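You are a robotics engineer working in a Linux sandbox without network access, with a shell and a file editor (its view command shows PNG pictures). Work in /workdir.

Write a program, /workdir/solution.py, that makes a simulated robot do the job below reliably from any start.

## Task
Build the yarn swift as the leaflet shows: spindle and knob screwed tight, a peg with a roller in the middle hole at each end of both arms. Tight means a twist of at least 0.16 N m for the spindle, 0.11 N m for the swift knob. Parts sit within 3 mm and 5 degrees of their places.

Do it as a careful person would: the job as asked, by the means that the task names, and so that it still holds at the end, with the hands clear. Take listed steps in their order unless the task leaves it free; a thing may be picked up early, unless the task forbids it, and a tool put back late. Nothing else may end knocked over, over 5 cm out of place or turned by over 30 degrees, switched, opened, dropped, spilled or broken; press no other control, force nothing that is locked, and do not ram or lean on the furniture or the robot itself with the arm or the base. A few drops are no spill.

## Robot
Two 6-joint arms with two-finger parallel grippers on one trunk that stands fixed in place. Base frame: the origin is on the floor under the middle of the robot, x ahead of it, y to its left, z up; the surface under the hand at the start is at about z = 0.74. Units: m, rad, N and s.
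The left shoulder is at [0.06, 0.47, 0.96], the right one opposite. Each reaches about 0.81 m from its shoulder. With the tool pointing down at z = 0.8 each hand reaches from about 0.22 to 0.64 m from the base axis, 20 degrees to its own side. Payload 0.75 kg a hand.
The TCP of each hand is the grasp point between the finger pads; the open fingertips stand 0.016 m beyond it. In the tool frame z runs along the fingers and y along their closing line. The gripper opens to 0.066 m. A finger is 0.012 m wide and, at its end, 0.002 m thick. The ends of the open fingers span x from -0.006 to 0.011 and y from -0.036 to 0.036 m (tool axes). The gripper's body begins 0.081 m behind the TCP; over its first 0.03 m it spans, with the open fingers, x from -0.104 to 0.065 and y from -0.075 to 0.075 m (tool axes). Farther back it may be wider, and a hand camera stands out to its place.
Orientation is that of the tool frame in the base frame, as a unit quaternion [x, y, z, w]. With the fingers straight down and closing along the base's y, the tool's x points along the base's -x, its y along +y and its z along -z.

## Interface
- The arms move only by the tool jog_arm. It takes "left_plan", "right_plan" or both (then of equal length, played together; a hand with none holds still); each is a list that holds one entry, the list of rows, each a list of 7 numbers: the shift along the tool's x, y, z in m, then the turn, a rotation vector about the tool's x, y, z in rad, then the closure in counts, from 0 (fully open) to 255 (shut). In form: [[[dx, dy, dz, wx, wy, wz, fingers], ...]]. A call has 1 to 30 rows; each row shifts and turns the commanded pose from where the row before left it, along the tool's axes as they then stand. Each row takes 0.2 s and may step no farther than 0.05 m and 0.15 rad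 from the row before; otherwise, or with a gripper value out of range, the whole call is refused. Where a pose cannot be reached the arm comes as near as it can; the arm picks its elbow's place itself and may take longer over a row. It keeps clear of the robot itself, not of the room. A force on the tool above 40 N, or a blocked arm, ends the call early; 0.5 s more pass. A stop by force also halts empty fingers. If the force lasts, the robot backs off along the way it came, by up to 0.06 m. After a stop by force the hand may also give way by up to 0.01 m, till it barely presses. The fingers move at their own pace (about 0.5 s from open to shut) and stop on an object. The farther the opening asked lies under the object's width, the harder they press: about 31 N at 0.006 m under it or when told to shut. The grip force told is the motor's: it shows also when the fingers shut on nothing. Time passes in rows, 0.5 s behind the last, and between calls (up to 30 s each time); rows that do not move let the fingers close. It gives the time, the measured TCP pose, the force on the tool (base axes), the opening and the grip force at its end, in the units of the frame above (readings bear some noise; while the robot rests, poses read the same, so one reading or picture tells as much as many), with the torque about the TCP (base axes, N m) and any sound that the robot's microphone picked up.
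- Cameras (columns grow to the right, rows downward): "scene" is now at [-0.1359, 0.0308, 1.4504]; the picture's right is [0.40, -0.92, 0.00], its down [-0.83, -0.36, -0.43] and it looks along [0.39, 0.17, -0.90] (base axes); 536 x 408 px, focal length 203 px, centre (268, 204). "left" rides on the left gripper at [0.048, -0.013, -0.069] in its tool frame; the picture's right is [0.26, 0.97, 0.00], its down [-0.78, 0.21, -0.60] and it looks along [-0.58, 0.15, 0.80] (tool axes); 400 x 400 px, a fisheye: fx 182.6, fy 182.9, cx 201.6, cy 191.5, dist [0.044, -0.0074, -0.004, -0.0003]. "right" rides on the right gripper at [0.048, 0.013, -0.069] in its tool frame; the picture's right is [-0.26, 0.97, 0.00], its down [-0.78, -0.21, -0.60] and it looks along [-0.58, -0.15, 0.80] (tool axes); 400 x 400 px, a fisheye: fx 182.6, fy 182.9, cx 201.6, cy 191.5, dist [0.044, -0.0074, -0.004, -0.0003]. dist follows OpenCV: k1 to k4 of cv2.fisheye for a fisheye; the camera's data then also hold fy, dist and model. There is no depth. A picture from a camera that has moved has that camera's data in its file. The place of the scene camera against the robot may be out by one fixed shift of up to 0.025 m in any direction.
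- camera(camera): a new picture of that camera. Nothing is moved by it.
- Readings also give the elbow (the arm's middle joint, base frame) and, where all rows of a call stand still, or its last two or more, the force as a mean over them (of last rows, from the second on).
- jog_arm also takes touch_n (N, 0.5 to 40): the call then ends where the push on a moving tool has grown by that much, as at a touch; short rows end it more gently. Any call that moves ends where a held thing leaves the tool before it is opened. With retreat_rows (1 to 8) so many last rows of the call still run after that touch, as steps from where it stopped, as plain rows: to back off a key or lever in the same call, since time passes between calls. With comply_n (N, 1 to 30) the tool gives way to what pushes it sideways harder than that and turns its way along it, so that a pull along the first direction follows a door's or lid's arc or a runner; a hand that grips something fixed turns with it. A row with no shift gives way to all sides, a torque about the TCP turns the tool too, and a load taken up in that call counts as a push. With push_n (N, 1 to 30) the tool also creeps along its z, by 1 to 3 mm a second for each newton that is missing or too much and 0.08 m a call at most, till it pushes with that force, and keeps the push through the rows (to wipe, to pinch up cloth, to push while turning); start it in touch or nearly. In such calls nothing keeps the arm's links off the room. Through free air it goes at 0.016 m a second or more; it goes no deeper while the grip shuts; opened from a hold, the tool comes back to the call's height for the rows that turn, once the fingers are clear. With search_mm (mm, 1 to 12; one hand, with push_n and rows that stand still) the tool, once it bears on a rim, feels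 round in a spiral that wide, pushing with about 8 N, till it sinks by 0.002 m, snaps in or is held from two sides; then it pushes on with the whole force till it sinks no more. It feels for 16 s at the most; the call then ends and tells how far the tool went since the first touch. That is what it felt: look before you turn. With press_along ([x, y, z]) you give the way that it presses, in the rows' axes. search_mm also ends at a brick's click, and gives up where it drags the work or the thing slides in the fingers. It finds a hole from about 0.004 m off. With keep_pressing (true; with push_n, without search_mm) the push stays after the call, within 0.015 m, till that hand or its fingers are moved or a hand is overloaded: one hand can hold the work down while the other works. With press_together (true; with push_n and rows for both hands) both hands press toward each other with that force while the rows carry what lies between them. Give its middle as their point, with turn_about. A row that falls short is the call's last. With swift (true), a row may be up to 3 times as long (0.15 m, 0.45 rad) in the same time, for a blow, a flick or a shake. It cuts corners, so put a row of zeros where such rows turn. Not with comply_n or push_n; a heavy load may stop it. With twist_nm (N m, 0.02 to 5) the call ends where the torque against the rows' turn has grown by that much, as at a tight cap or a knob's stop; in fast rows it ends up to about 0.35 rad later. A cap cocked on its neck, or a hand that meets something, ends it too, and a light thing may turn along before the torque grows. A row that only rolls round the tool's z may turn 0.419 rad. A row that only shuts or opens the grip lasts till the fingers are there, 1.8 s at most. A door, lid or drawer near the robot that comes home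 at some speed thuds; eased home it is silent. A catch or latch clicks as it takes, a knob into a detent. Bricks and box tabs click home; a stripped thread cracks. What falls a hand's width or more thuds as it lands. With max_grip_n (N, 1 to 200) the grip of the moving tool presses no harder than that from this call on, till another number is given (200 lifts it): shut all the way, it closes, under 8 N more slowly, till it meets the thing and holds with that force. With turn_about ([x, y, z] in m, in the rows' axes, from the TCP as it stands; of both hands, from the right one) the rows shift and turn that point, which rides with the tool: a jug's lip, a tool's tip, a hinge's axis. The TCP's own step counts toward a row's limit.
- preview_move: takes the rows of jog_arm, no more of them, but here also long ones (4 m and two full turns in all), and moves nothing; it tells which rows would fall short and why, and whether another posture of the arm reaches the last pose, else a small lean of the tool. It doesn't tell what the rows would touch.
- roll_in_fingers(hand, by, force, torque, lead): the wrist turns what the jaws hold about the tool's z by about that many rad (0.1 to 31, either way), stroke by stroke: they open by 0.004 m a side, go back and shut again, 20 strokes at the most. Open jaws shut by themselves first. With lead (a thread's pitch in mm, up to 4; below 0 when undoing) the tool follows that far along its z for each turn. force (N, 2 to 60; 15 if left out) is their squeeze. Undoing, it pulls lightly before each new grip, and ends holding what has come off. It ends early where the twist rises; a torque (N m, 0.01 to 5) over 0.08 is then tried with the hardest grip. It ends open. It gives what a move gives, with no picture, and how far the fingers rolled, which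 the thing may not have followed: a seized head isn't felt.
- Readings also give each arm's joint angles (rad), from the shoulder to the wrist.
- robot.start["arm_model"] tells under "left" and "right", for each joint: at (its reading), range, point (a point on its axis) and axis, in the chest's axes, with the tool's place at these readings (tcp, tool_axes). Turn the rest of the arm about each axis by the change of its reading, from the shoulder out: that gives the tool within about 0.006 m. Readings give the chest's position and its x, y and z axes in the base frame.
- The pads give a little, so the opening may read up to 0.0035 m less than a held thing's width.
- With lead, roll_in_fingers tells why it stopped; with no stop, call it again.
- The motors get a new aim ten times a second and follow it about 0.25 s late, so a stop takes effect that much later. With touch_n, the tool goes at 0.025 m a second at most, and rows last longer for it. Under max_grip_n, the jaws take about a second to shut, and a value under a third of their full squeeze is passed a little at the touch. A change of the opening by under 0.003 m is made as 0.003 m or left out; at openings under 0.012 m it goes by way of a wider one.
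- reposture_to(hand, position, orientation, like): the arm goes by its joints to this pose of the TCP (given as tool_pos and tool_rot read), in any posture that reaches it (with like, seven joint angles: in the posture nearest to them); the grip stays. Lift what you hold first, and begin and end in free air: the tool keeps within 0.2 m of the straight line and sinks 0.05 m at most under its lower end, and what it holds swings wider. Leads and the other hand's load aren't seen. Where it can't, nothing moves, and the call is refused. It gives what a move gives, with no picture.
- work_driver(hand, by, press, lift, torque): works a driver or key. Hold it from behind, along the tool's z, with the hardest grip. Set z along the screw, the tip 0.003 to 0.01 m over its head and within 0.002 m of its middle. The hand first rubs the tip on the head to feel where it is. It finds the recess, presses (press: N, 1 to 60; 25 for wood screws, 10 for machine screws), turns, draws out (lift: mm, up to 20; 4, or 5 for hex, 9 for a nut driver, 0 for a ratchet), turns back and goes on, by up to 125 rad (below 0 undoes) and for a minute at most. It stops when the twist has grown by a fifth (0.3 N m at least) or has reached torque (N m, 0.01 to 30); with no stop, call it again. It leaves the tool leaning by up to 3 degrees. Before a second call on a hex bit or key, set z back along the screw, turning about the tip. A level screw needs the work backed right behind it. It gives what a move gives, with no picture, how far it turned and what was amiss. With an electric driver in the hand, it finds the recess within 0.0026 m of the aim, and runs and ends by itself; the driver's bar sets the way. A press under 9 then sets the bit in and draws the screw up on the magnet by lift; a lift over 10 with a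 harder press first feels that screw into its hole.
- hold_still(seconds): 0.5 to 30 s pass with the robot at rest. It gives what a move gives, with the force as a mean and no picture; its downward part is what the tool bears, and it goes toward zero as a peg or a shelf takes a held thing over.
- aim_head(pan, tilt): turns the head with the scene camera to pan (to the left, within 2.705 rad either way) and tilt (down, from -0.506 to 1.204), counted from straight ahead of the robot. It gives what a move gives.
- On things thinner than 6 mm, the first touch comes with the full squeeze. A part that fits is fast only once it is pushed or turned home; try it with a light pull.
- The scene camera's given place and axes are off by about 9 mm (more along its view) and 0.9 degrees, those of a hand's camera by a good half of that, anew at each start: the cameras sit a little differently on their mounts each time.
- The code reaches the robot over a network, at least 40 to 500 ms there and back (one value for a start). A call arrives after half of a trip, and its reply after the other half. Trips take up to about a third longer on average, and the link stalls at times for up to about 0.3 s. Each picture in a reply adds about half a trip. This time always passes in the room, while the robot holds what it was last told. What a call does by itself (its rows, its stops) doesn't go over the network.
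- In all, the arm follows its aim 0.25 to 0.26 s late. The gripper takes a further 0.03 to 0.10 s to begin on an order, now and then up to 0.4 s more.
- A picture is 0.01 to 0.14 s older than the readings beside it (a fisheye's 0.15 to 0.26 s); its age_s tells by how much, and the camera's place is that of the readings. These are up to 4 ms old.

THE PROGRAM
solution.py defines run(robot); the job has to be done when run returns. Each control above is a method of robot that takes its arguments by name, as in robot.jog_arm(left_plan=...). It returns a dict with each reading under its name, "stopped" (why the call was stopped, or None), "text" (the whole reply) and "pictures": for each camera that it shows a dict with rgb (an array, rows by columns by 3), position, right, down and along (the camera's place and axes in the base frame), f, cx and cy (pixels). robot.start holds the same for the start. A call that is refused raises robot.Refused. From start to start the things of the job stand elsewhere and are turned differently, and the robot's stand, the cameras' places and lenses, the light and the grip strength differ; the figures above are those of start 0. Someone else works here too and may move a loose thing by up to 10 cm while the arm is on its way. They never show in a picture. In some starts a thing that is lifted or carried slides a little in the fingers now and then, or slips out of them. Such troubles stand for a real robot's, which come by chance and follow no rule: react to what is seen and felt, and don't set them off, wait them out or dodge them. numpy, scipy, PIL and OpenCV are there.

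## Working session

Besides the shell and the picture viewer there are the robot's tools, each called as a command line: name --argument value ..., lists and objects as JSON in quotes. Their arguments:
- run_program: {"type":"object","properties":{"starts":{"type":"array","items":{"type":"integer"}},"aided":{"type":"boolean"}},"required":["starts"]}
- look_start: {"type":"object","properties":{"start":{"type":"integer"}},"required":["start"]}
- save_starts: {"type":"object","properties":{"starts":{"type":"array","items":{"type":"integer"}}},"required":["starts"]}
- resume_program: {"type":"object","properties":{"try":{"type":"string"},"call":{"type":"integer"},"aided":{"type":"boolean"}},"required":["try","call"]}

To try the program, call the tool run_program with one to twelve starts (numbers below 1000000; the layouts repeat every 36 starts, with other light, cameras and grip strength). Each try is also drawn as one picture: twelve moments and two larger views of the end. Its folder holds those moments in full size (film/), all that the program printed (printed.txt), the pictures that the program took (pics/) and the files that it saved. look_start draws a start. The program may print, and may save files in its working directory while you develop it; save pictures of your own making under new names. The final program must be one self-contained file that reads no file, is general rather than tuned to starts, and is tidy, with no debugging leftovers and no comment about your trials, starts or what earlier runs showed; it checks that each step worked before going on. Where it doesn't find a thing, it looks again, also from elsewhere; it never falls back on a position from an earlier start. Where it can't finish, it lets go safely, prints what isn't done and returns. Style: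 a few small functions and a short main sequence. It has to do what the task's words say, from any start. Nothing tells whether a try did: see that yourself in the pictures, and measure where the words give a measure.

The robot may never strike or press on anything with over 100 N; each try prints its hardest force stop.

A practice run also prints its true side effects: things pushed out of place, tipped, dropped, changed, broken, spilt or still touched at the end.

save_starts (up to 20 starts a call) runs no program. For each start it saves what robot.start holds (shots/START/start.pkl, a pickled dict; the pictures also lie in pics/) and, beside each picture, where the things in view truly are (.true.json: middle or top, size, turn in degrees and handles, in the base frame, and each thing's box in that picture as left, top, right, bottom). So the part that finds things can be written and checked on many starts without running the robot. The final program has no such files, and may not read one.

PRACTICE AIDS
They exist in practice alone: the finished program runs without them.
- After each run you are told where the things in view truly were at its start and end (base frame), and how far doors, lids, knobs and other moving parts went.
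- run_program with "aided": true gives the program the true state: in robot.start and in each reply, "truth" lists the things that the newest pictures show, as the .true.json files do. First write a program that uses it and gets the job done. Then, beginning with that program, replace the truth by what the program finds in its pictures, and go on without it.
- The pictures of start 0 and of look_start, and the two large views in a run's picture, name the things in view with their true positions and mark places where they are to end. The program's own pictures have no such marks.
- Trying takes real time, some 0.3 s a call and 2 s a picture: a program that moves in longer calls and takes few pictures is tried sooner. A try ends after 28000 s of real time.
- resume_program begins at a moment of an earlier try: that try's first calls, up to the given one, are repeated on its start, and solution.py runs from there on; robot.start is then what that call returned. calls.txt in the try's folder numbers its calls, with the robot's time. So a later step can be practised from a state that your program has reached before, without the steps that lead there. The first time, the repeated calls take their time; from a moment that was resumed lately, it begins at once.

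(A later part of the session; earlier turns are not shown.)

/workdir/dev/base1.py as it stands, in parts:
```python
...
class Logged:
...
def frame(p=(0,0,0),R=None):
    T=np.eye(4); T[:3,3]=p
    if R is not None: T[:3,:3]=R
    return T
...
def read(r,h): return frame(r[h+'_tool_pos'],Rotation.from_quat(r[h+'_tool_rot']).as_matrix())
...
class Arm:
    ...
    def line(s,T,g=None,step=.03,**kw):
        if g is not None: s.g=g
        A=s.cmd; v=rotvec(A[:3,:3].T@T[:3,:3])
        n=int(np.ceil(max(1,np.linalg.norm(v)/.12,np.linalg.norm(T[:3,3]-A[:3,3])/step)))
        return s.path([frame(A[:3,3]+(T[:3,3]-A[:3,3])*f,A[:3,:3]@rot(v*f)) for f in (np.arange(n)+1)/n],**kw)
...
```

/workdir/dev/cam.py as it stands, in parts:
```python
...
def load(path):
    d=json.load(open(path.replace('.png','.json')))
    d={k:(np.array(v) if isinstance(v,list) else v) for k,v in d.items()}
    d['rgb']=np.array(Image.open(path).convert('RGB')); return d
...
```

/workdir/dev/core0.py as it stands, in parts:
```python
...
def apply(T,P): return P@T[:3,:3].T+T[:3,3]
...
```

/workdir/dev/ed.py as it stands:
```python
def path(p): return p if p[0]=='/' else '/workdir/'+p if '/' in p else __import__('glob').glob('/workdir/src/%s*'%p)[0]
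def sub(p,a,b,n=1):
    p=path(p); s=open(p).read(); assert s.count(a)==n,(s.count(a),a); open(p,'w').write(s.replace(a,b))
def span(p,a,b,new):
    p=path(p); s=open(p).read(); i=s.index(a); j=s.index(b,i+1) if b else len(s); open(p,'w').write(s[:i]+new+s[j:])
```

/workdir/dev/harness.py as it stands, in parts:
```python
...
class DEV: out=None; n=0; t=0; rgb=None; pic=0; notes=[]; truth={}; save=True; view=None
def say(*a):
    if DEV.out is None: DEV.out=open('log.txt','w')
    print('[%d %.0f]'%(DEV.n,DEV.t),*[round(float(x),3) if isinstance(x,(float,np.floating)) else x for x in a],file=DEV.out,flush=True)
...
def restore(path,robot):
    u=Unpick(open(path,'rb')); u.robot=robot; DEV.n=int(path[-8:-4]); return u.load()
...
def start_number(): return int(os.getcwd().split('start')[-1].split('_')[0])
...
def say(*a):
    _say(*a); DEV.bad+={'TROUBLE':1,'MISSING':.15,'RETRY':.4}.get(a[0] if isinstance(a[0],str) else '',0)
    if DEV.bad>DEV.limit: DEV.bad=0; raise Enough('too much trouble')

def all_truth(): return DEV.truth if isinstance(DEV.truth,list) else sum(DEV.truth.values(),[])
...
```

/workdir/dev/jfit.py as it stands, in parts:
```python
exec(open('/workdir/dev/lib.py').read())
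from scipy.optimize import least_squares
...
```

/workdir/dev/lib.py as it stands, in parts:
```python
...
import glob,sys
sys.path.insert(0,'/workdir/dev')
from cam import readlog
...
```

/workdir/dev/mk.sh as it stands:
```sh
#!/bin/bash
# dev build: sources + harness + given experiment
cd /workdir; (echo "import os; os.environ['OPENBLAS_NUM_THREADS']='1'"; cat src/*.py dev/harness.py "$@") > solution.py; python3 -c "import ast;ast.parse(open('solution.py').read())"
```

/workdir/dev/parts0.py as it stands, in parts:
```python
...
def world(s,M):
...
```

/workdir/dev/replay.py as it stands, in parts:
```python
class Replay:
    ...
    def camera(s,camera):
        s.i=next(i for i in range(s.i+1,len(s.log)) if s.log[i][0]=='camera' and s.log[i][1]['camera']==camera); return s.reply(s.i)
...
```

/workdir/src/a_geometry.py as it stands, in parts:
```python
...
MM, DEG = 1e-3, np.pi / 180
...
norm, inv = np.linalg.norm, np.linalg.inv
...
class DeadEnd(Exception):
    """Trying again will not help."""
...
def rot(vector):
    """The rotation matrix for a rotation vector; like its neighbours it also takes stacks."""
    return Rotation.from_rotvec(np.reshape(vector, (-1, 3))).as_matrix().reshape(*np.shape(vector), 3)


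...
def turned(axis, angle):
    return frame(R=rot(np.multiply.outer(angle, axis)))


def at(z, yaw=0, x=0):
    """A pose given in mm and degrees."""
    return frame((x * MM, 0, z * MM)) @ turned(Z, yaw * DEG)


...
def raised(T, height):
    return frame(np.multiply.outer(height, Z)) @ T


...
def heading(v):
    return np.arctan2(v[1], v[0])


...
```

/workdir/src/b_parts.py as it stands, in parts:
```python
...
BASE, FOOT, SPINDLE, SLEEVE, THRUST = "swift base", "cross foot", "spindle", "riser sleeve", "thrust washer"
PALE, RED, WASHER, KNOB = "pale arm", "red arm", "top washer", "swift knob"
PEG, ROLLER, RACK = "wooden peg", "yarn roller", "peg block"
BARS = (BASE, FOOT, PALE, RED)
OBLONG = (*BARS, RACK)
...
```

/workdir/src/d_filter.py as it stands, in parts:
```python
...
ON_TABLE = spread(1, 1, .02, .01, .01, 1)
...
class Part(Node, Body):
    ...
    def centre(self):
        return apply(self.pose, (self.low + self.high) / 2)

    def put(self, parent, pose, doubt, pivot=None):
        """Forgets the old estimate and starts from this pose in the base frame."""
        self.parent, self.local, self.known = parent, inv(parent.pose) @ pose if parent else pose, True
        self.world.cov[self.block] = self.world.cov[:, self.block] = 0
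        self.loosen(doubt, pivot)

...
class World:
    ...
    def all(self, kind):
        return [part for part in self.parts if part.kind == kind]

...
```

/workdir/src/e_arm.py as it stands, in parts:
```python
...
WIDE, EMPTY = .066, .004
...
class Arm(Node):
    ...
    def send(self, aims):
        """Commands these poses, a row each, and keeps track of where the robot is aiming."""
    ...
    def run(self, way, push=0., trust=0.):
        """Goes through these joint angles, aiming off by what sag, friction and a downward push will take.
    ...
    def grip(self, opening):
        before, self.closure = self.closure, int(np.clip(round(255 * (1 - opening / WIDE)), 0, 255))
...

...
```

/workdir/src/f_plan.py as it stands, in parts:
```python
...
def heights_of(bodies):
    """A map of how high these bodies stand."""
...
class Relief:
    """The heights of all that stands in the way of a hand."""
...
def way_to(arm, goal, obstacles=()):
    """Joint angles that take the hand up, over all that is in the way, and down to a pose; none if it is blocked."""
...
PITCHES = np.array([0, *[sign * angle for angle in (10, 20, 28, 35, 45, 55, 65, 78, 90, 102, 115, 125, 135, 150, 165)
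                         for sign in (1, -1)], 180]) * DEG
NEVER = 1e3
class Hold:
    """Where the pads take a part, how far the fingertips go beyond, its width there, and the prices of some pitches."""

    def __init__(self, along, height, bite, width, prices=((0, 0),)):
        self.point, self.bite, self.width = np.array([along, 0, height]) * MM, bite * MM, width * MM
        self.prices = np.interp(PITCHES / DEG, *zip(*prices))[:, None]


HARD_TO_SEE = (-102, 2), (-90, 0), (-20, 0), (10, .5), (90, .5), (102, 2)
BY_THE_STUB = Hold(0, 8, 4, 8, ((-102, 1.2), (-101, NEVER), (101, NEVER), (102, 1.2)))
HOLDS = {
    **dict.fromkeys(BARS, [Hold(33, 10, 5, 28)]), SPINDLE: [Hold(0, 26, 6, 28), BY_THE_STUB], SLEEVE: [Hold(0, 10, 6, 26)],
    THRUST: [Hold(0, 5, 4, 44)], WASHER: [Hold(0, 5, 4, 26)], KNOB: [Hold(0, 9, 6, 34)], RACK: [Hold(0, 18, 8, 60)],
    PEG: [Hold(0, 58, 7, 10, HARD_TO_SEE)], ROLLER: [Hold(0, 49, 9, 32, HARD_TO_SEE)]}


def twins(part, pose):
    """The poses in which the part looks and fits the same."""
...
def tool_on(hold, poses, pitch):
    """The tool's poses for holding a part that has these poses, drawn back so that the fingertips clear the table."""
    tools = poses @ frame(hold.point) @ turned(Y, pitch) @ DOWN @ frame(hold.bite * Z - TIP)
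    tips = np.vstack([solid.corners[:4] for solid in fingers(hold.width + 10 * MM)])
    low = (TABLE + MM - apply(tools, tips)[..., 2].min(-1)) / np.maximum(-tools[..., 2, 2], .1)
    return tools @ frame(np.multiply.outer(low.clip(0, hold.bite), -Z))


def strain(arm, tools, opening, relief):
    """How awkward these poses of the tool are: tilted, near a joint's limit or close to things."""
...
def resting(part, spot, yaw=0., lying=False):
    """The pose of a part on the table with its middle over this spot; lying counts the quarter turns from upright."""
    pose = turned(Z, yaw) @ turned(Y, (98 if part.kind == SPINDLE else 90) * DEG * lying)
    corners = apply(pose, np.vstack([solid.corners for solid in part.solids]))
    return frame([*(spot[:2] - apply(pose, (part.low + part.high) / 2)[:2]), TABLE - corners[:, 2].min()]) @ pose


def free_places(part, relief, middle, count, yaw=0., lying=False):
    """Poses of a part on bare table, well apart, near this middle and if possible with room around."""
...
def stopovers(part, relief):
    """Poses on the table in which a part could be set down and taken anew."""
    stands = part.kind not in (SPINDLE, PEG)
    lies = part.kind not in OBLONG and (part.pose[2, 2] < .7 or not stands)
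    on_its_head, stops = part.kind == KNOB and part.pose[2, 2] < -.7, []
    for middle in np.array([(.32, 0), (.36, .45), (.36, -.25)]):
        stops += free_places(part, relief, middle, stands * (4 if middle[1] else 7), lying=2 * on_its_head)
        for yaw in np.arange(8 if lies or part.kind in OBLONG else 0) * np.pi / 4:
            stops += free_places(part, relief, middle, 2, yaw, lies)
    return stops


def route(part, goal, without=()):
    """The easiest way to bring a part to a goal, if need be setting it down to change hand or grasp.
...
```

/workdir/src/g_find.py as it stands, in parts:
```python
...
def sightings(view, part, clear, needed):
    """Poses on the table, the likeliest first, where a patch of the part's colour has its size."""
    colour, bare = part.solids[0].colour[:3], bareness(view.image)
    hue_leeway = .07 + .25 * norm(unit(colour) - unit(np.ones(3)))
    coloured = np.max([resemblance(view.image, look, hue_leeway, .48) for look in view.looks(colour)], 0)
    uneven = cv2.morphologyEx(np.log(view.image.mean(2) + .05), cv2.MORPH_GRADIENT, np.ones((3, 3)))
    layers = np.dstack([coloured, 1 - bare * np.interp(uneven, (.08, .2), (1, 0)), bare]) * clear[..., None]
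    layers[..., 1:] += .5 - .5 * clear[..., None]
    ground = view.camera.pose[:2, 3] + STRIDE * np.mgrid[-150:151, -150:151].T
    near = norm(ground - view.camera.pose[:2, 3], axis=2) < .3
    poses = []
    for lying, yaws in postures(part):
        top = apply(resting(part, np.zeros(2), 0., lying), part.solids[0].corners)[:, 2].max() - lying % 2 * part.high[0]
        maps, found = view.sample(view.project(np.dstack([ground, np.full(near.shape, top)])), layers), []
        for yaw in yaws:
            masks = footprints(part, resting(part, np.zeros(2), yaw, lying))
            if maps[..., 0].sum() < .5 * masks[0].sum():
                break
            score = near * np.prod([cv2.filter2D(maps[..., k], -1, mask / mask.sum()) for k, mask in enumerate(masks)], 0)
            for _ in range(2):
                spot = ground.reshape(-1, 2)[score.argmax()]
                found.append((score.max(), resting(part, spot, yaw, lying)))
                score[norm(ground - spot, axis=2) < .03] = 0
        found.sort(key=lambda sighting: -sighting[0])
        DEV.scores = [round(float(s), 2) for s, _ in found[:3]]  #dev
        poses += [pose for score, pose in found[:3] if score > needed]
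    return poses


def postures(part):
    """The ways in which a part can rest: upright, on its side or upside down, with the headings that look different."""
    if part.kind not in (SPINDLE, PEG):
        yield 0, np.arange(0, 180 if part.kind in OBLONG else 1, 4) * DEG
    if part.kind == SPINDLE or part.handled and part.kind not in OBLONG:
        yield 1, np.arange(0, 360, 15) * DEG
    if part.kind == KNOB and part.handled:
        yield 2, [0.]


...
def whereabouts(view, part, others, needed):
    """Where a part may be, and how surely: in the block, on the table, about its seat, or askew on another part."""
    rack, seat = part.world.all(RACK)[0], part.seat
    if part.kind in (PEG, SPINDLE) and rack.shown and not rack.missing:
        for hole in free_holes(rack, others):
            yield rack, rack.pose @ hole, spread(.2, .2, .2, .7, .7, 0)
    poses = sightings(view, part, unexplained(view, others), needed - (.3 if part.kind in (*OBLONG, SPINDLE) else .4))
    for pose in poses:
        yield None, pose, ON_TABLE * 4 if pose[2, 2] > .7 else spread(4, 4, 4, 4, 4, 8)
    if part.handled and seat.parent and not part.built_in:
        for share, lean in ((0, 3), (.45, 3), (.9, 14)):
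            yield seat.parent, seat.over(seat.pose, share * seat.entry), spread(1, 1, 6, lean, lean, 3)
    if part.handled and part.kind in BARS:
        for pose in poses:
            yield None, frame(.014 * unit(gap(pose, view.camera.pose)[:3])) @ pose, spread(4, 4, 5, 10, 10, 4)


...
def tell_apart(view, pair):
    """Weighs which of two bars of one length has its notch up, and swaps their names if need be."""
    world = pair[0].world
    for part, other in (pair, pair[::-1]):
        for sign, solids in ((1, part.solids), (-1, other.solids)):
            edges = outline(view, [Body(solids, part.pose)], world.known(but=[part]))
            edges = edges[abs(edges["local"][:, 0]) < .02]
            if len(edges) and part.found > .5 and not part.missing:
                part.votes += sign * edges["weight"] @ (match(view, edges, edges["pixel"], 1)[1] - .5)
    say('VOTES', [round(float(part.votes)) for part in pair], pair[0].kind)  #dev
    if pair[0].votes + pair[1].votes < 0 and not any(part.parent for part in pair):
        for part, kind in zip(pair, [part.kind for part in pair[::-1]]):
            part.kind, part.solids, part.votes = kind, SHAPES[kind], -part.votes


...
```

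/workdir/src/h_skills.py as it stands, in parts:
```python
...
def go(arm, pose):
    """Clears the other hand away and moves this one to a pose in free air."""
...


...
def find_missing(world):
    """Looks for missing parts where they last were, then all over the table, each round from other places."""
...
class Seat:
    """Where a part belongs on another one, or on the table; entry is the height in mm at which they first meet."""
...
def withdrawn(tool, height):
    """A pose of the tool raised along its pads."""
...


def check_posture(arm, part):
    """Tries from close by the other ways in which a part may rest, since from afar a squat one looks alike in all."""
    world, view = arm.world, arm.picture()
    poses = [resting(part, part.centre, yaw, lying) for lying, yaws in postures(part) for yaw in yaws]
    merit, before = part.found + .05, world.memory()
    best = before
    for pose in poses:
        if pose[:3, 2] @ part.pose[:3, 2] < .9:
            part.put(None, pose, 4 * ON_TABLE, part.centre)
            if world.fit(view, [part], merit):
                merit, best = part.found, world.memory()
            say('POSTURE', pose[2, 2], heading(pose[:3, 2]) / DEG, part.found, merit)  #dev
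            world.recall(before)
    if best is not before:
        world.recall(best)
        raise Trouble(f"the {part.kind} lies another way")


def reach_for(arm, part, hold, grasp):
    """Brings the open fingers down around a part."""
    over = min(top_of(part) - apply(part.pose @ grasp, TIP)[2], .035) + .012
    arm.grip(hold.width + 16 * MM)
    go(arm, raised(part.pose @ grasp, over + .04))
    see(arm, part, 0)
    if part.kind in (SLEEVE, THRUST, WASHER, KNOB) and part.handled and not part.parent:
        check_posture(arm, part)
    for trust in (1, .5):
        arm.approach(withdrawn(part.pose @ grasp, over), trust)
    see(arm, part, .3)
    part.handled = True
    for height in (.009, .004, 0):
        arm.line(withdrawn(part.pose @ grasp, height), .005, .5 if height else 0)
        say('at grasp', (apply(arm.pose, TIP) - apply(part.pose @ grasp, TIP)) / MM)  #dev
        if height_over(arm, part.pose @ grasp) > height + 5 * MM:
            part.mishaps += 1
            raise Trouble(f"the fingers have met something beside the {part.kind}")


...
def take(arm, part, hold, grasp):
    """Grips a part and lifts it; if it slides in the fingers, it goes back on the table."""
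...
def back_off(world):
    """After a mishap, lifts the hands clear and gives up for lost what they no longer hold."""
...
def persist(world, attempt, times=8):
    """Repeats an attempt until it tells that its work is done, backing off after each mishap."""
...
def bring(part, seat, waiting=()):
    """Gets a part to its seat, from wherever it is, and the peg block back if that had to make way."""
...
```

View /workdir/runs/058_start3040/film.png

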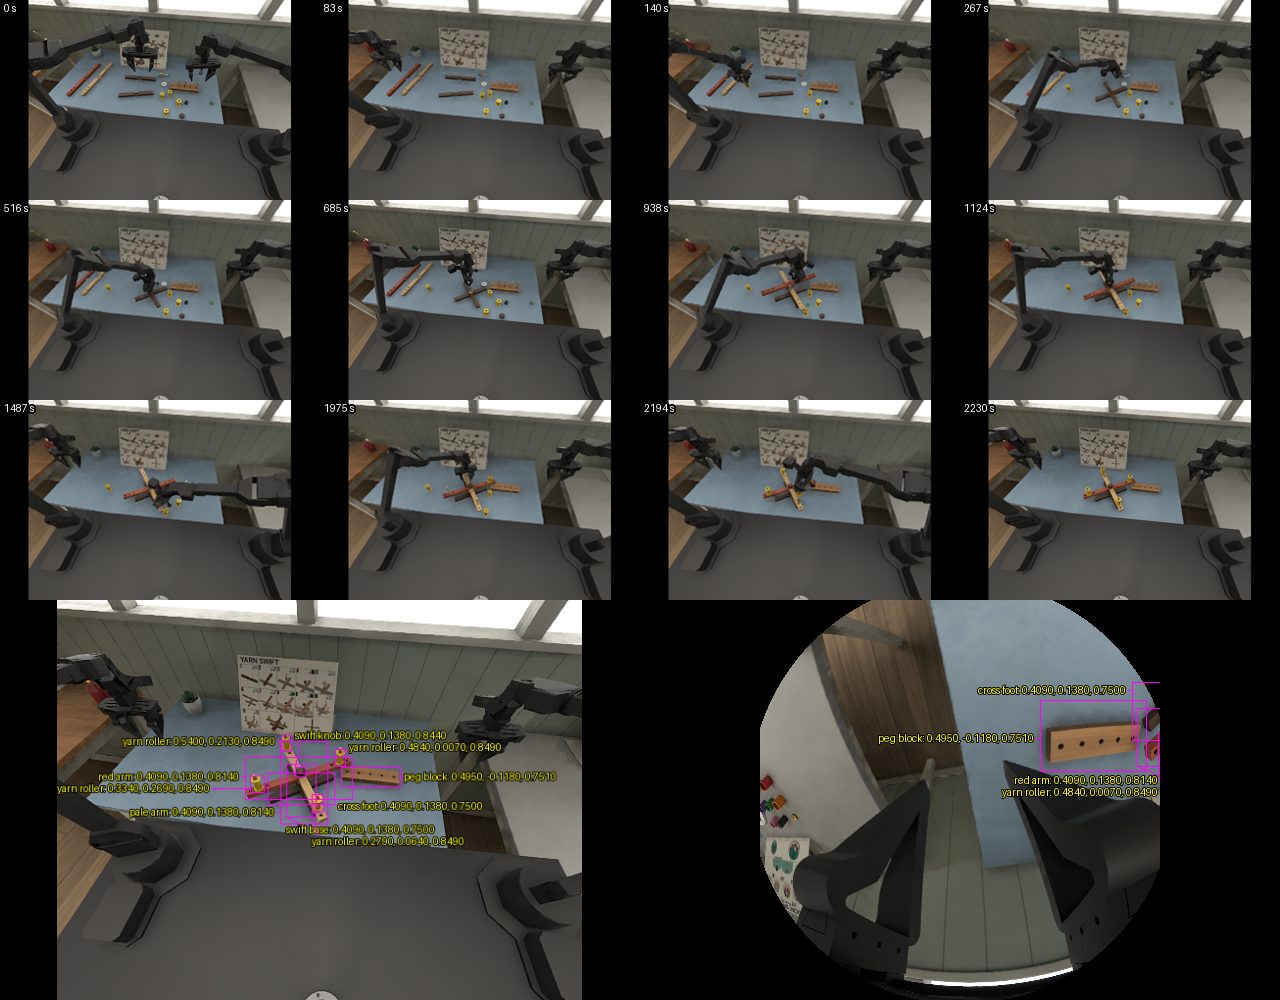

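```bash
cd /workdir && cat > /tmp/e1.py <<'EOF'
import sys; sys.path.insert(0,'/workdir/dev')
from ed import *
sub('f_','''    """Where the pads take a part, how far the fingertips go beyond, its width there, and the prices of some pitches."""

    def __init__(self, along, height, bite, width, prices=((0, 0),)):
        self.point, self.bite, self.width = np.array([along, 0, height]) * MM, bite * MM, width * MM
        self.prices = np.interp(PITCHES / DEG, *zip(*prices))[:, None]
''','''    """Where the pads take a part, how far the fingertips go beyond, its width there, and the prices of some pitches."""

    def __init__(self, along, height, bite, width, prices=((0, 0),), roll=0):
        self.point, self.bite, self.width = np.array([along, 0, height]) * MM, bite * MM, width * MM
        self.prices, self.roll = np.interp(PITCHES / DEG, *zip(*prices))[:, None], rot(roll * DEG * X)
''')
sub('f_','''HOLDS = {
    **dict.fromkeys(BARS, [Hold(33, 10, 5, 28)]), SPINDLE: [Hold(0, 26, 6, 28), BY_THE_STUB], SLEEVE: [Hold(0, 10, 6, 26)],
    THRUST: [Hold(0, 5, 4, 44)], WASHER: [Hold(0, 5, 4, 26)], KNOB: [Hold(0, 9, 6, 34)], RACK: [Hold(0, 18, 8, 60)],
    PEG: [Hold(0, 58, 7, 10, HARD_TO_SEE)], ROLLER: [Hold(0, 49, 9, 32, HARD_TO_SEE)]}
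''','''FROM_THE_SIDES = [Hold(33, 10, 0, 20, roll=roll) for roll in (90, -90)]
HOLDS = {
    **dict.fromkeys(BARS, [Hold(33, 10, 5, 28), *FROM_THE_SIDES]), SPINDLE: [Hold(0, 26, 6, 28), BY_THE_STUB],
    SLEEVE: [Hold(0, 10, 6, 26)], THRUST: [Hold(0, 5, 4, 44)], WASHER: [Hold(0, 5, 4, 26)], KNOB: [Hold(0, 9, 6, 34)],
    PEG: [Hold(0, 58, 7, 10, HARD_TO_SEE)], ROLLER: [Hold(0, 49, 9, 32, HARD_TO_SEE)], RACK: [Hold(0, 18, 8, 60)]}
''')
sub('f_','poses @ frame(hold.point) @ turned(Y, pitch)','poses @ frame(hold.point, hold.roll) @ turned(Y, pitch)')
sub('f_','''    pose = turned(Z, yaw) @ turned(Y, (98 if part.kind == SPINDLE else 90) * DEG * lying)
''','''    crosswise = at(0, 90 if lying and part.kind in BARS else 0)
    pose = turned(Z, yaw) @ turned(Y, (98 if part.kind == SPINDLE else 90) * DEG * lying) @ crosswise
''')
sub('f_','''    """Poses on the table in which a part could be set down and taken anew."""
    stands = part.kind not in (SPINDLE, PEG)
    lies = part.kind not in OBLONG and (part.pose[2, 2] < .7 or not stands)
''','''    """Poses on the table in which a part could be set down and taken anew; a bar on its side is tilted so that it tips upright."""
    stands = part.kind not in (SPINDLE, PEG)
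    lies = (part.pose[2, 2] < .8 or not stands) * (.45 if part.kind in BARS else 1)
''')
sub('g_','lying % 2 * part.high[0]','lying % 2 * part.high[1]')
sub('g_','''    if part.kind == SPINDLE or part.handled and part.kind not in OBLONG:
        yield 1, np.arange(0, 360, 15) * DEG
''','''    if part.kind == SPINDLE or part.handled and part.kind != RACK:
        yield 1, np.arange(0, 360, 4 if part.kind in BARS else 15) * DEG
''')
sub('g_','ON_TABLE * 4 if pose[2, 2] > .7 else','ON_TABLE * 4 if pose[2, 2] > .7 or part.kind in BARS else')
sub('g_','part.found > .5 and not part.missing:','part.found > .5 and not (part.missing or part.handled):')
sub('h_','''since from afar a squat one looks alike in all."""''','''since from afar it may look alike in all."""''')
sub('h_','''        if pose[:3, 2] @ part.pose[:3, 2] < .9:
''','''        in_line = part.kind not in BARS or abs(pose[:3, 0] @ part.pose[:3, 0]) > .997
        if in_line and pose[:3, 2] @ part.pose[:3, 2] < .9:
''')
sub('h_','if part.kind in (SLEEVE, THRUST, WASHER, KNOB) and part.handled','if part.kind in (*BARS, SLEEVE, THRUST, WASHER, KNOB) and part.handled')
EOF
python3 /tmp/e1.py && diff -r old/ctx12 src | grep -c '^>' ; python3 - <<'EOF'
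import pickle
f=open('/workdir/runs/058_start3040/log.pkl','rb')
n,k,r=pickle.load(f)
t=r['truth']; print(type(t)); 
ts=t if isinstance(t,list) else sum(t.values(),[])
for x in ts[:3]: print(x)
EOF
grep -n "CHECKPOINT" runs/058_start3040/log.txt | head -30; cat dev/lib.py | head -40; cat dev/m.py dev/tr.py dev/why.py
```

```text
20
<class 'list'>
{'name': 'swift base', 'centre': [0.395, 0.25, 0.75], 'size': [0.26, 0.028, 0.02], 'yaw': 102.0, 'tilt': 0, 'foot_top_z': [0.74, 0.76]}
{'name': 'cross foot', 'centre': [0.566, 0.253, 0.75], 'size': [0.26, 0.028, 0.02], 'yaw': -91.0, 'tilt': 0, 'foot_top_z': [0.74, 0.76]}
{'name': 'riser sleeve', 'centre': [0.359, -0.126, 0.75], 'size': [0.026, 0.026, 0.02], 'yaw': 112.0, 'tilt': 0, 'foot_top_z': [0.74, 0.76]}
80:[45 108] CHECKPOINT after survey
114:[69 150] CHECKPOINT done yarn roller
144:[90 183] CHECKPOINT done swift base
191:[123 239] CHECKPOINT done cross foot
192:[124 239] CHECKPOINT after lay_cross
301:[200 382] CHECKPOINT done spindle
372:[398 684] CHECKPOINT tight spindle
373:[399 684] CHECKPOINT after fit_spindle
463:[458 776] CHECKPOINT done riser sleeve
498:[488 817] CHECKPOINT done thrust washer
524:[511 852] CHECKPOINT done top washer
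565:[543 902] CHECKPOINT done pale arm
607:[577 957] CHECKPOINT done red arm
671:[610 1011] CHECKPOINT done top washer
672:[611 1011] CHECKPOINT after stack_arms
702:[635 1046] CHECKPOINT done swift knob
775:[866 1409] CHECKPOINT tight swift knob
776:[867 1409] CHECKPOINT after fit_knob
825:[914 1499] CHECKPOINT done wooden peg
887:[976 1618] CHECKPOINT done wooden peg
944:[1041 1746] CHECKPOINT done wooden peg
995:[1100 1866] CHECKPOINT done wooden peg
1001:[1108 1875] CHECKPOINT after fit_pegs
1048:[1150 1943] CHECKPOINT done yarn roller
1107:[1210 2044] CHECKPOINT done yarn roller
1163:[1263 2135] CHECKPOINT done yarn roller
1219:[1317 2225] CHECKPOINT done yarn roller
1220:[1318 2225] CHECKPOINT after fit_rollers
import os; os.environ['OPENBLAS_NUM_THREADS']='1'
import glob,sys
sys.path.insert(0,'/workdir/dev')
from cam import readlog
for f in sorted(glob.glob('/workdir/src/*.py'))+['/workdir/dev/harness.py']: exec(compile(open(f).read(),f,'exec'))
os.path.exists('/workdir/view/a.png') and os.remove('/workdir/view/a.png')
import cv2,numpy as np,sys
ims=[]
w=int(sys.argv[2])
for a in sys.argv[3:]:
    s,n,x,y,h=a.split(':'); x,y,h=int(x),int(y),int(h)
    d='/tmp/re' if s=='re' else 'runs/%03d_start%s'%(int(s.split('_')[0]),s.split('_')[1])
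    im=cv2.imread('%s/o/%04d.jpg'%(d,int(n)))[3*(y-h):3*(y+h),3*(x-h):3*(x+h)]
    im=cv2.resize(im,(w,w),interpolation=cv2.INTER_CUBIC); cv2.putText(im,s+' '+n,(4,18),0,.6,(0,255,255),2); ims.append(im)
c=int(sys.argv[1])
while len(ims)%c: ims.append(ims[0]*0)
import time; name='view/m%d.png'%(time.time()%1e5); print(name)
cv2.imwrite(name,np.vstack([np.hstack(ims[i:i+c]) for i in range(0,len(ims),c)]))
import sys,glob
sys.path.insert(0,'/workdir/dev')
from cam import readlog
# tr.py run first_call names...
d=glob.glob('/workdir/runs/'+sys.argv[1])[0]; n0=int(sys.argv[2]); last={}
for i,(name,kw,r) in enumerate(readlog(d)):
    for t in r.get('truth') or []:
        if any(k in t['name'] for k in sys.argv[3:]):
            v=(t['centre'],t['yaw'],t['tilt'])
            if v not in last.setdefault(t['name'],[])[-(8 if t['name'] in('wooden peg','yarn roller') else 1):]: last[t['name']].append(v); print(n0+i,round(r.get('t',0)),t['name'],*v)
exec(open('/workdir/dev/relook.py').read())
def show_map(relief,marks=(),name='/workdir/view/a.png'):
    H=relief.widened[0]; im=cv2.applyColorMap((np.sqrt((H-TABLE).clip(0,.3)/.3)*255).astype(np.uint8),cv2.COLORMAP_VIRIDIS)
    for p in marks: cv2.circle(im,tuple(cells(p).tolist()),1,(0,0,255),-1)
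    im=np.ascontiguousarray(im[200:950,100:550].transpose(1,0,2)[::-1,::-1]); return im
def table(part,pose,relief,label=''):
    h=holds(part,pose,relief).min(2); o=np.argsort(PITCHES); o=np.concatenate([o+len(o)*k for k in range(h.shape[1]//len(o))])
    for a in (0,1): print(label,'LR'[a],' '.join('%d:%.1f'%(round(PITCHES[k%len(PITCHES)]/DEG),h[a,k]) for k in o if h[a,k]<NEVER))
def resee(run,n,kind,scale=0,k=0):
    A=Again(run); w=A.world(n-1); arm=w.arms[A.log[n][1]['camera']=='right']; A.i=n-1; part=w.all(kind)[k]
    r=sees(arm,part,scale); print(run,n,r,[(p.kind[:6],round(p.shown),round(float(p.found),2)) for p in w.known() if p.shown>8]); return w,part
```

```bash
cd /workdir && cat > dev/drop.py <<'EOF'

# ---- experiment support: the hand opens a little in mid-carry, to test what follows a slip
DEV.rng=np.random.default_rng(start_number() if 'start' in os.getcwd() else 0); DEV.open_last=None; DEV.want=lambda part: False
_travel=travel; _getattr=Logged.__getattr__
def _patched(s,name):
    call=_getattr(s,name)
    if name!='jog_arm' or DEV.open_last is None: return call
    def opened(**kw):
        for row in next(iter(kw.values()))[0][-4:]: row[6]=DEV.open_last
        DEV.open_last=None; return call(**kw)
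    return opened
Logged.__getattr__=_patched
def truth_of(arm,part):
    arm.robot.hold_still(seconds=1); arm.robot.camera(camera='scene')
    ts=[t for t in all_truth() if t['name']==part.kind]
    return min(ts,key=lambda t:norm(np.array(t['centre'][:2])-part.centre[:2])) if ts else None
def travel(arm,goal):
    part=arm.load
    if not (part and DEV.want(part) and len(way:=way_to(arm,goal))>4): return _travel(arm,goal)
    k=int(DEV.rng.integers(4,len(way)+1)); DEV.open_last=int(255*(1-(arm.opening+5*MM)/WIDE)); DEV.bad=-3
    try:
        arm.run(way[:k]); arm.send([arm.aim])
    finally:
        t=truth_of(arm,part); say('DROPPED',part.kind,k,len(way),(part.centre/MM).round(),t and (t['centre'],t['yaw'],t['tilt']))
EOF
cat > dev/xbar.py <<'EOF'

def rolled_drop(world,part,home,height):
    cost,arm,hold,grasp,_=route(part,home.pose); take(arm,part,hold,grasp)
    relief=Relief(world,but=[part])
    poses=np.array([raised(p,height) for yaw in np.arange(8)*np.pi/4 for p in free_places(part,relief,np.array([.4,.5]),2,yaw,70/90)])
    tools=np.vstack([twins(part,p)@inv(part.local) for p in poses]); c=strain(arm,tools,.05,relief); say('ROLLED',c.min())
    if c.min()>=NEVER: return
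    go(arm,tools[c.argmin()]); arm.line(tools[c.argmin()]); arm.grip(.045); arm.line(withdrawn(arm.pose,.05),.045); arm.line(raised(arm.pose,.05))
    t=truth_of(arm,part); say('DROPPED rolled',part.kind,height,(part.centre/MM).round(),t and (t['centre'],t['yaw'],t['tilt']))
    part.put(None,resting(part,part.centre,heading(part.pose[:3,0])),ON_TABLE); part.missing=True
def experiment(world):
    for i,kind in enumerate([RED,PALE,FOOT,RED,PALE,BASE,FOOT]):
        part=world.all(kind)[0]
        if part.pose[2,2]<.9: continue
        home=Seat(None,part.pose); part.seat=home; DEV.bad=0; DEV.limit=4
        say('TRIAL',i,kind)
        try:
            if i<3:
                cost,arm,hold,grasp,_=route(part,home.pose); persist(world,lambda: arm.load or find_missing(world) and take(arm,part,hold,grasp) or True)
                arm.line(raised(arm.pose,.09)); DEV.want=lambda p: True
                try: travel(arm,frame((0,-.22 if i<2 else .22,0))@arm.pose)
                except Trouble as e: back_off(world)
                DEV.want=lambda p: False
            else: rolled_drop(world,part,home,(.036,.045,.06)[(start_number()+i)%3])
            t=truth_of(world.arms[0],part)
            if t and t['tilt']>135: raise DeadEnd('upside down')
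            bring(part,home); t=truth_of(world.arms[0],part); say('RECOVERED',kind,t and (t['centre'],t['yaw'],t['tilt']))
        except (Trouble,DeadEnd,Enough) as e:
            DEV.bad=0; say('TRIAL FAILED',kind,e); DEV.want=lambda p: False; back_off(world)
            if part.parent: return
            t=truth_of(world.arms[0],part)
            if not t: return
            part.put(None,frame(t['centre'])@turned(Z,t['yaw']*DEG)@turned(X,t['tilt']*DEG)@frame(-.01*Z),ON_TABLE); part.missing=False
            world.backdrop=np.maximum(world.backdrop,heights_of([part])); part.known=False; part.shown=0
STEPS=[survey,experiment]
EOF
cat > /tmp/t1.py <<'EOF'
exec(open('/workdir/dev/lib.py').read())
DEV.out=sys.stdout
w=restore('/workdir/runs/058_start3040/c/0543.pkl',None)
red,pale=w.all(RED)[0],w.all(PALE)[0]
for yaw in (67,-113,0,180,120):
    red.put(None,resting(red,np.array([.51,.526]),yaw*DEG,1),ON_TABLE); red.handled=True
    t=time.time(); c,arm,hold,grasp,stop=route(red,pale.pose@at(0,90)); print(time.time()-t,red.centre/MM, None if stop is None else (apply(stop,.01*Z)/MM,stop[:3,2]*100))
EOF
python3 /tmp/t1.py && bash dev/mk.sh dev/drop.py dev/xbar.py
```

```text
[543 0] route red arm 9.132 stop 11 left pitch 180.0 width 20.0
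5.534710168838501 [510. 526. 754.] (array([392.4, 384.9, 756.7]), array([45.9, 45.9, 76. ]))
[543 0] route red arm 9.097 stop 41 left pitch 180.0 width 20.0
5.410220384597778 [510. 526. 754.] (array([474.5, 539.9, 756.7]), array([ -0. , -64.9,  76. ]))
[543 0] route red arm 9.146 stop 41 left pitch 180.0 width 20.0
5.245975732803345 [510. 526. 754.] (array([474.5, 539.9, 756.7]), array([ -0. , -64.9,  76. ]))
[543 0] route red arm 9.182 stop 11 left pitch 180.0 width 20.0
5.413093328475952 [510. 526. 754.] (array([392.4, 384.9, 756.7]), array([45.9, 45.9, 76. ]))
[543 0] route red arm 9.124 stop 11 left pitch 180.0 width 20.0
5.257802248001099 [510. 526. 754.] (array([392.4, 384.9, 756.7]), array([45.9, 45.9, 76. ]))
```

```bash
cd /workdir && cat > /tmp/e2.py <<'EOF'
import sys; sys.path.insert(0,'/workdir/dev')
from ed import *
sub('f_','[Hold(33, 10, 0, 20, roll=roll) for roll in (90, -90)]','[Hold(33, 10, 0, 20, ((-90, NEVER), (-89, 0), (89, 0), (90, NEVER)), roll) for roll in (90, -90)]')
EOF
python3 /tmp/e2.py && python3 /tmp/t1.py && bash dev/mk.sh dev/drop.py dev/xbar.py
```

```text
[543 0] route red arm 9.191 stop 41 left pitch 0.0 width 20.0
5.481412649154663 [510. 526. 754.] (array([474.5, 539.9, 756.7]), array([ -0. , -64.9,  76. ]))
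[543 0] route red arm 9.214 stop 32 left pitch 0.0 width 20.0
4.772831201553345 [510. 526. 754.] (array([462.8, 396.8, 756.7]), array([ 0. , 64.9, 76. ]))
[543 0] route red arm 9.254 stop 32 left pitch 0.0 width 20.0
4.716618776321411 [510. 526. 754.] (array([462.8, 396.8, 756.7]), array([ 0. , 64.9, 76. ]))
[543 0] route red arm 9.232 stop 41 left pitch 0.0 width 20.0
4.720900058746338 [510. 526. 754.] (array([474.5, 539.9, 756.7]), array([ -0. , -64.9,  76. ]))
[543 0] route red arm 9.184 stop 41 left pitch 0.0 width 20.0
4.563483953475952 [510. 526. 754.] (array([474.5, 539.9, 756.7]), array([ -0. , -64.9,  76. ]))
```

run_program --starts '[3040,2065,2070,2083]' --aided true

```text
start 3040: the program ran to its end; ended at 685 s after 407 calls; force stops 0; side effects: none; picture: runs/059_start3040/film.png
truly, at the start (base frame, m): swift base middle [0.395, 0.25, 0.75], turned 102.0 degrees; cross foot middle [0.566, 0.253, 0.75], turned -91.0 degrees; riser sleeve middle [0.359, -0.126, 0.75], turned 112.0 degrees; thrust washer middle [0.525, 0.049, 0.744], turned 157.0 degrees; pale arm middle [0.532, 0.604, 0.75], turned -13.0 degrees; red arm middle [0.514, 0.714, 0.75], turned -12.0 degrees; top washer middle [0.378, -0.311, 0.744], turned 168.0 degrees; wooden peg middle [0.5, -0.069, 0.786], turned -92.0 degrees; yarn roller middle [0.388, 0.052, 0.765], turned -101.0 degrees; wooden peg middle [0.499, -0.114, 0.786], turned -92.0 degrees; yarn roller middle [0.415, -0.003, 0.765], turned -99.0 degrees; wooden peg middle [0.497, -0.159, 0.786], turned -92.0 degrees; yarn roller middle [0.255, 0.013, 0.765], turned -109.0 degrees; wooden peg middle [0.496, -0.204, 0.786], turned -92.0 degrees; yarn roller middle [0.34, -0.068, 0.765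], turned -101.0 degrees; spindle middle [0.623, 0.058, 0.751], turned -77.0 degrees
truly, at the end (base frame, m): swift base middle [0.412, 0.56, 0.75], turned -173.0 degrees; cross foot middle [0.568, 0.257, 0.75], turned -90.0 degrees; riser sleeve middle [0.359, -0.126, 0.75], turned 112.0 degrees; thrust washer middle [0.525, 0.049, 0.744], turned 157.0 degrees; pale arm middle [0.531, 0.607, 0.75], turned -13.0 degrees; red arm middle [0.515, 0.72, 0.75], turned 168.0 degrees; top washer middle [0.378, -0.311, 0.744], turned 168.0 degrees; wooden peg middle [0.5, -0.069, 0.786], turned -92.0 degrees; yarn roller middle [0.388, 0.052, 0.765], turned -101.0 degrees; wooden peg middle [0.499, -0.114, 0.786], turned -92.0 degrees; yarn roller middle [0.415, -0.003, 0.765], turned -99.0 degrees; wooden peg middle [0.497, -0.159, 0.786], turned -92.0 degrees; yarn roller middle [0.255, 0.013, 0.765], turned -109.0 degrees; wooden peg middle [0.496, -0.204, 0.786], turned -92.0 degrees; yarn roller middle [0.34, -0.068, 0.765], turned -101.0 degrees; spindle middle [0.61, 0.054, 0.751], turned -153.0 degrees

start 2065: the program ran to its end; ended at 1030 s after 435 calls; force stops 2, the hardest at 52 N; side effects: none; picture: runs/059_start2065/film.png
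truly, at the start (base frame, m): swift base middle [0.457, 0.21, 0.75], turned 86.0 degrees; cross foot middle [0.534, 0.4, 0.75], turned -180.0 degrees; riser sleeve middle [0.597, 0.064, 0.75], turned 45.0 degrees; thrust washer middle [0.3, 0.208, 0.744], turned -179.0 degrees; pale arm middle [0.467, 0.476, 0.75], turned -170.0 degrees; red arm middle [0.401, 0.607, 0.75], turned 5.0 degrees; top washer middle [0.334, -0.175, 0.744], turned 15.0 degrees; wooden peg middle [0.534, -0.058, 0.786], turned -90.0 degrees; yarn roller middle [0.432, -0.004, 0.765], turned -97.0 degrees; wooden peg middle [0.534, -0.103, 0.786], turned -90.0 degrees; yarn roller middle [0.426, -0.1, 0.765], turned -90.0 degrees; wooden peg middle [0.534, -0.148, 0.786], turned -90.0 degrees; yarn roller middle [0.463, -0.237, 0.765], turned -87.0 degrees; wooden peg middle [0.533, -0.193, 0.786], turned -90.0 degrees; yarn roller middle [0.599, -0.26, 0.765], turned -171.0 degrees; spindle middle [0.661, -0.072, 0.751], turned -25.0 degrees
truly, at the end (base frame, m): swift base middle [0.446, 0.211, 0.75], turned 85.0 degrees; cross foot middle [0.539, 0.532, 0.754], turned -163.0 degrees; riser sleeve middle [0.597, 0.064, 0.75], turned 45.0 degrees; thrust washer middle [0.3, 0.208, 0.744], turned -179.0 degrees; pale arm middle [0.428, 0.444, 0.75], turned 179.0 degrees; red arm middle [0.398, 0.614, 0.75], turned 6.0 degrees; top washer middle [0.334, -0.175, 0.744], turned 15.0 degrees; wooden peg middle [0.534, -0.058, 0.786], turned -90.0 degrees; yarn roller middle [0.432, -0.004, 0.765], turned -97.0 degrees; wooden peg middle [0.534, -0.103, 0.786], turned -90.0 degrees; yarn roller middle [0.426, -0.1, 0.765], turned -90.0 degrees; wooden peg middle [0.534, -0.148, 0.786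], turned -90.0 degrees; yarn roller middle [0.463, -0.237, 0.765], turned -87.0 degrees; wooden peg middle [0.533, -0.193, 0.786], turned -90.0 degrees; yarn roller middle [0.599, -0.26, 0.765], turned -171.0 degrees; spindle middle [0.661, -0.072, 0.751], turned -25.0 degrees

start 2070: the program ran to its end; ended at 762 s after 454 calls; force stops 0; side effects: none; picture: runs/059_start2070/film.png
truly, at the start (base frame, m): swift base middle [0.588, 0.13, 0.75], turned -86.0 degrees; cross foot middle [0.43, 0.39, 0.75], turned 58.0 degrees; riser sleeve middle [0.472, 0.181, 0.75], turned 33.0 degrees; thrust washer middle [0.399, 0.142, 0.744], turned -107.0 degrees; pale arm middle [0.592, 0.545, 0.75], turned 178.0 degrees; red arm middle [0.494, 0.632, 0.75], turned -4.0 degrees; top washer middle [0.315, -0.123, 0.744], turned 154.0 degrees; wooden peg middle [0.601, -0.118, 0.786], turned -108.0 degrees; yarn roller middle [0.448, -0.036, 0.765], turned -94.0 degrees; wooden peg middle [0.587, -0.161, 0.786], turned -108.0 degrees; yarn roller middle [0.352, -0.073, 0.765], turned -109.0 degrees; wooden peg middle [0.573, -0.203, 0.786], turned -108.0 degrees; yarn roller middle [0.424, -0.089, 0.765], turned -131.0 degrees; wooden peg middle [0.559, -0.246, 0.786], turned -108.0 degrees; yarn roller middle [0.306, -0.238, 0.765], turned -105.0 degrees; spindle middle [0.615, -0.075, 0.796], turned -108.0 degrees
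truly, at the end (base frame, m): swift base middle [0.582, 0.2, 0.75], turned -86.0 degrees; cross foot middle [0.431, 0.391, 0.75], turned 58.0 degrees; riser sleeve middle [0.472, 0.181, 0.75], turned 33.0 degrees; thrust washer middle [0.399, 0.142, 0.744], turned -107.0 degrees; pale arm middle [0.593, 0.548, 0.75], turned 177.0 degrees; red arm middle [0.483, 0.645, 0.75], turned 177.0 degrees; top washer middle [0.315, -0.123, 0.744], turned 154.0 degrees; wooden peg middle [0.601, -0.118, 0.786], turned -108.0 degrees; yarn roller middle [0.448, -0.036, 0.765], turned -94.0 degrees; wooden peg middle [0.587, -0.161, 0.786], turned -108.0 degrees; yarn roller middle [0.352, -0.073, 0.765], turned -109.0 degrees; wooden peg middle [0.573, -0.203, 0.786], turned -108.0 degrees; yarn roller middle [0.424, -0.089, 0.765], turned -131.0 degrees; wooden peg middle [0.559, -0.246, 0.786], turned -108.0 degrees; yarn roller middle [0.306, -0.238, 0.765], turned -105.0 degrees; spindle middle [0.615, -0.075, 0.796], turned -108.0 degrees

start 2083: the program ran to its end; ended at 567 s after 322 calls; force stops 0; side effects: none; picture: runs/059_start2083/film.png
truly, at the start (base frame, m): swift base middle [0.44, 0.347, 0.75], turned 58.0 degrees; cross foot middle [0.512, 0.558, 0.75], turned -170.0 degrees; riser sleeve middle [0.267, 0.417, 0.75], turned -105.0 degrees; thrust washer middle [0.238, 0.011, 0.744], turned 41.0 degrees; pale arm middle [0.361, 0.653, 0.75], turned 4.0 degrees; red arm middle [0.4, 0.835, 0.75], turned 144.0 degrees; top washer middle [0.356, 0.164, 0.744], turned -118.0 degrees; wooden peg middle [0.482, 0.104, 0.786], turned -86.0 degrees; yarn roller middle [0.253, 0.185, 0.765], turned -83.0 degrees; wooden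 peg middle [0.485, 0.059, 0.786], turned -86.0 degrees; yarn roller middle [0.416, 0.047, 0.765], turned -86.0 degrees; wooden peg middle [0.488, 0.014, 0.786], turned -86.0 degrees; yarn roller middle [0.329, -0.052, 0.765], turned -98.0 degrees; wooden peg middle [0.492, -0.031, 0.786], turned -86.0 degrees; yarn roller middle [0.423, -0.127, 0.765], turned -61.0 degrees; spindle middle [0.585, 0.149, 0.751], turned -31.0 degrees
truly, at the end (base frame, m): swift base middle [0.44, 0.347, 0.75], turned 58.0 degrees; cross foot middle [0.519, 0.632, 0.75], turned -173.0 degrees; riser sleeve middle [0.266, 0.455, 0.75], turned -96.0 degrees; thrust washer middle [0.238, 0.011, 0.744], turned 41.0 degrees; pale arm middle [0.393, 0.508, 0.75], turned 1.0 degrees; red arm middle [0.42, 0.589, 0.754], turned 1.0 degrees; top washer middle [0.356, 0.164, 0.744], turned -118.0 degrees; wooden peg middle [0.482, 0.104, 0.786], turned -86.0 degrees; yarn roller middle [0.253, 0.185, 0.765], turned -83.0 degrees; wooden peg middle [0.485, 0.059, 0.786], turned -86.0 degrees; yarn roller middle [0.416, 0.047, 0.765], turned -86.0 degrees; wooden peg middle [0.488, 0.014, 0.786], turned -86.0 degrees; yarn roller middle [0.329, -0.052, 0.765], turned -98.0 degrees; wooden peg middle [0.492, -0.031, 0.786], turned -86.0 degrees; yarn roller middle [0.423, -0.127, 0.765], turned -61.0 degrees; spindle middle [0.585, 0.149, 0.751], turned -31.0 degrees
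```

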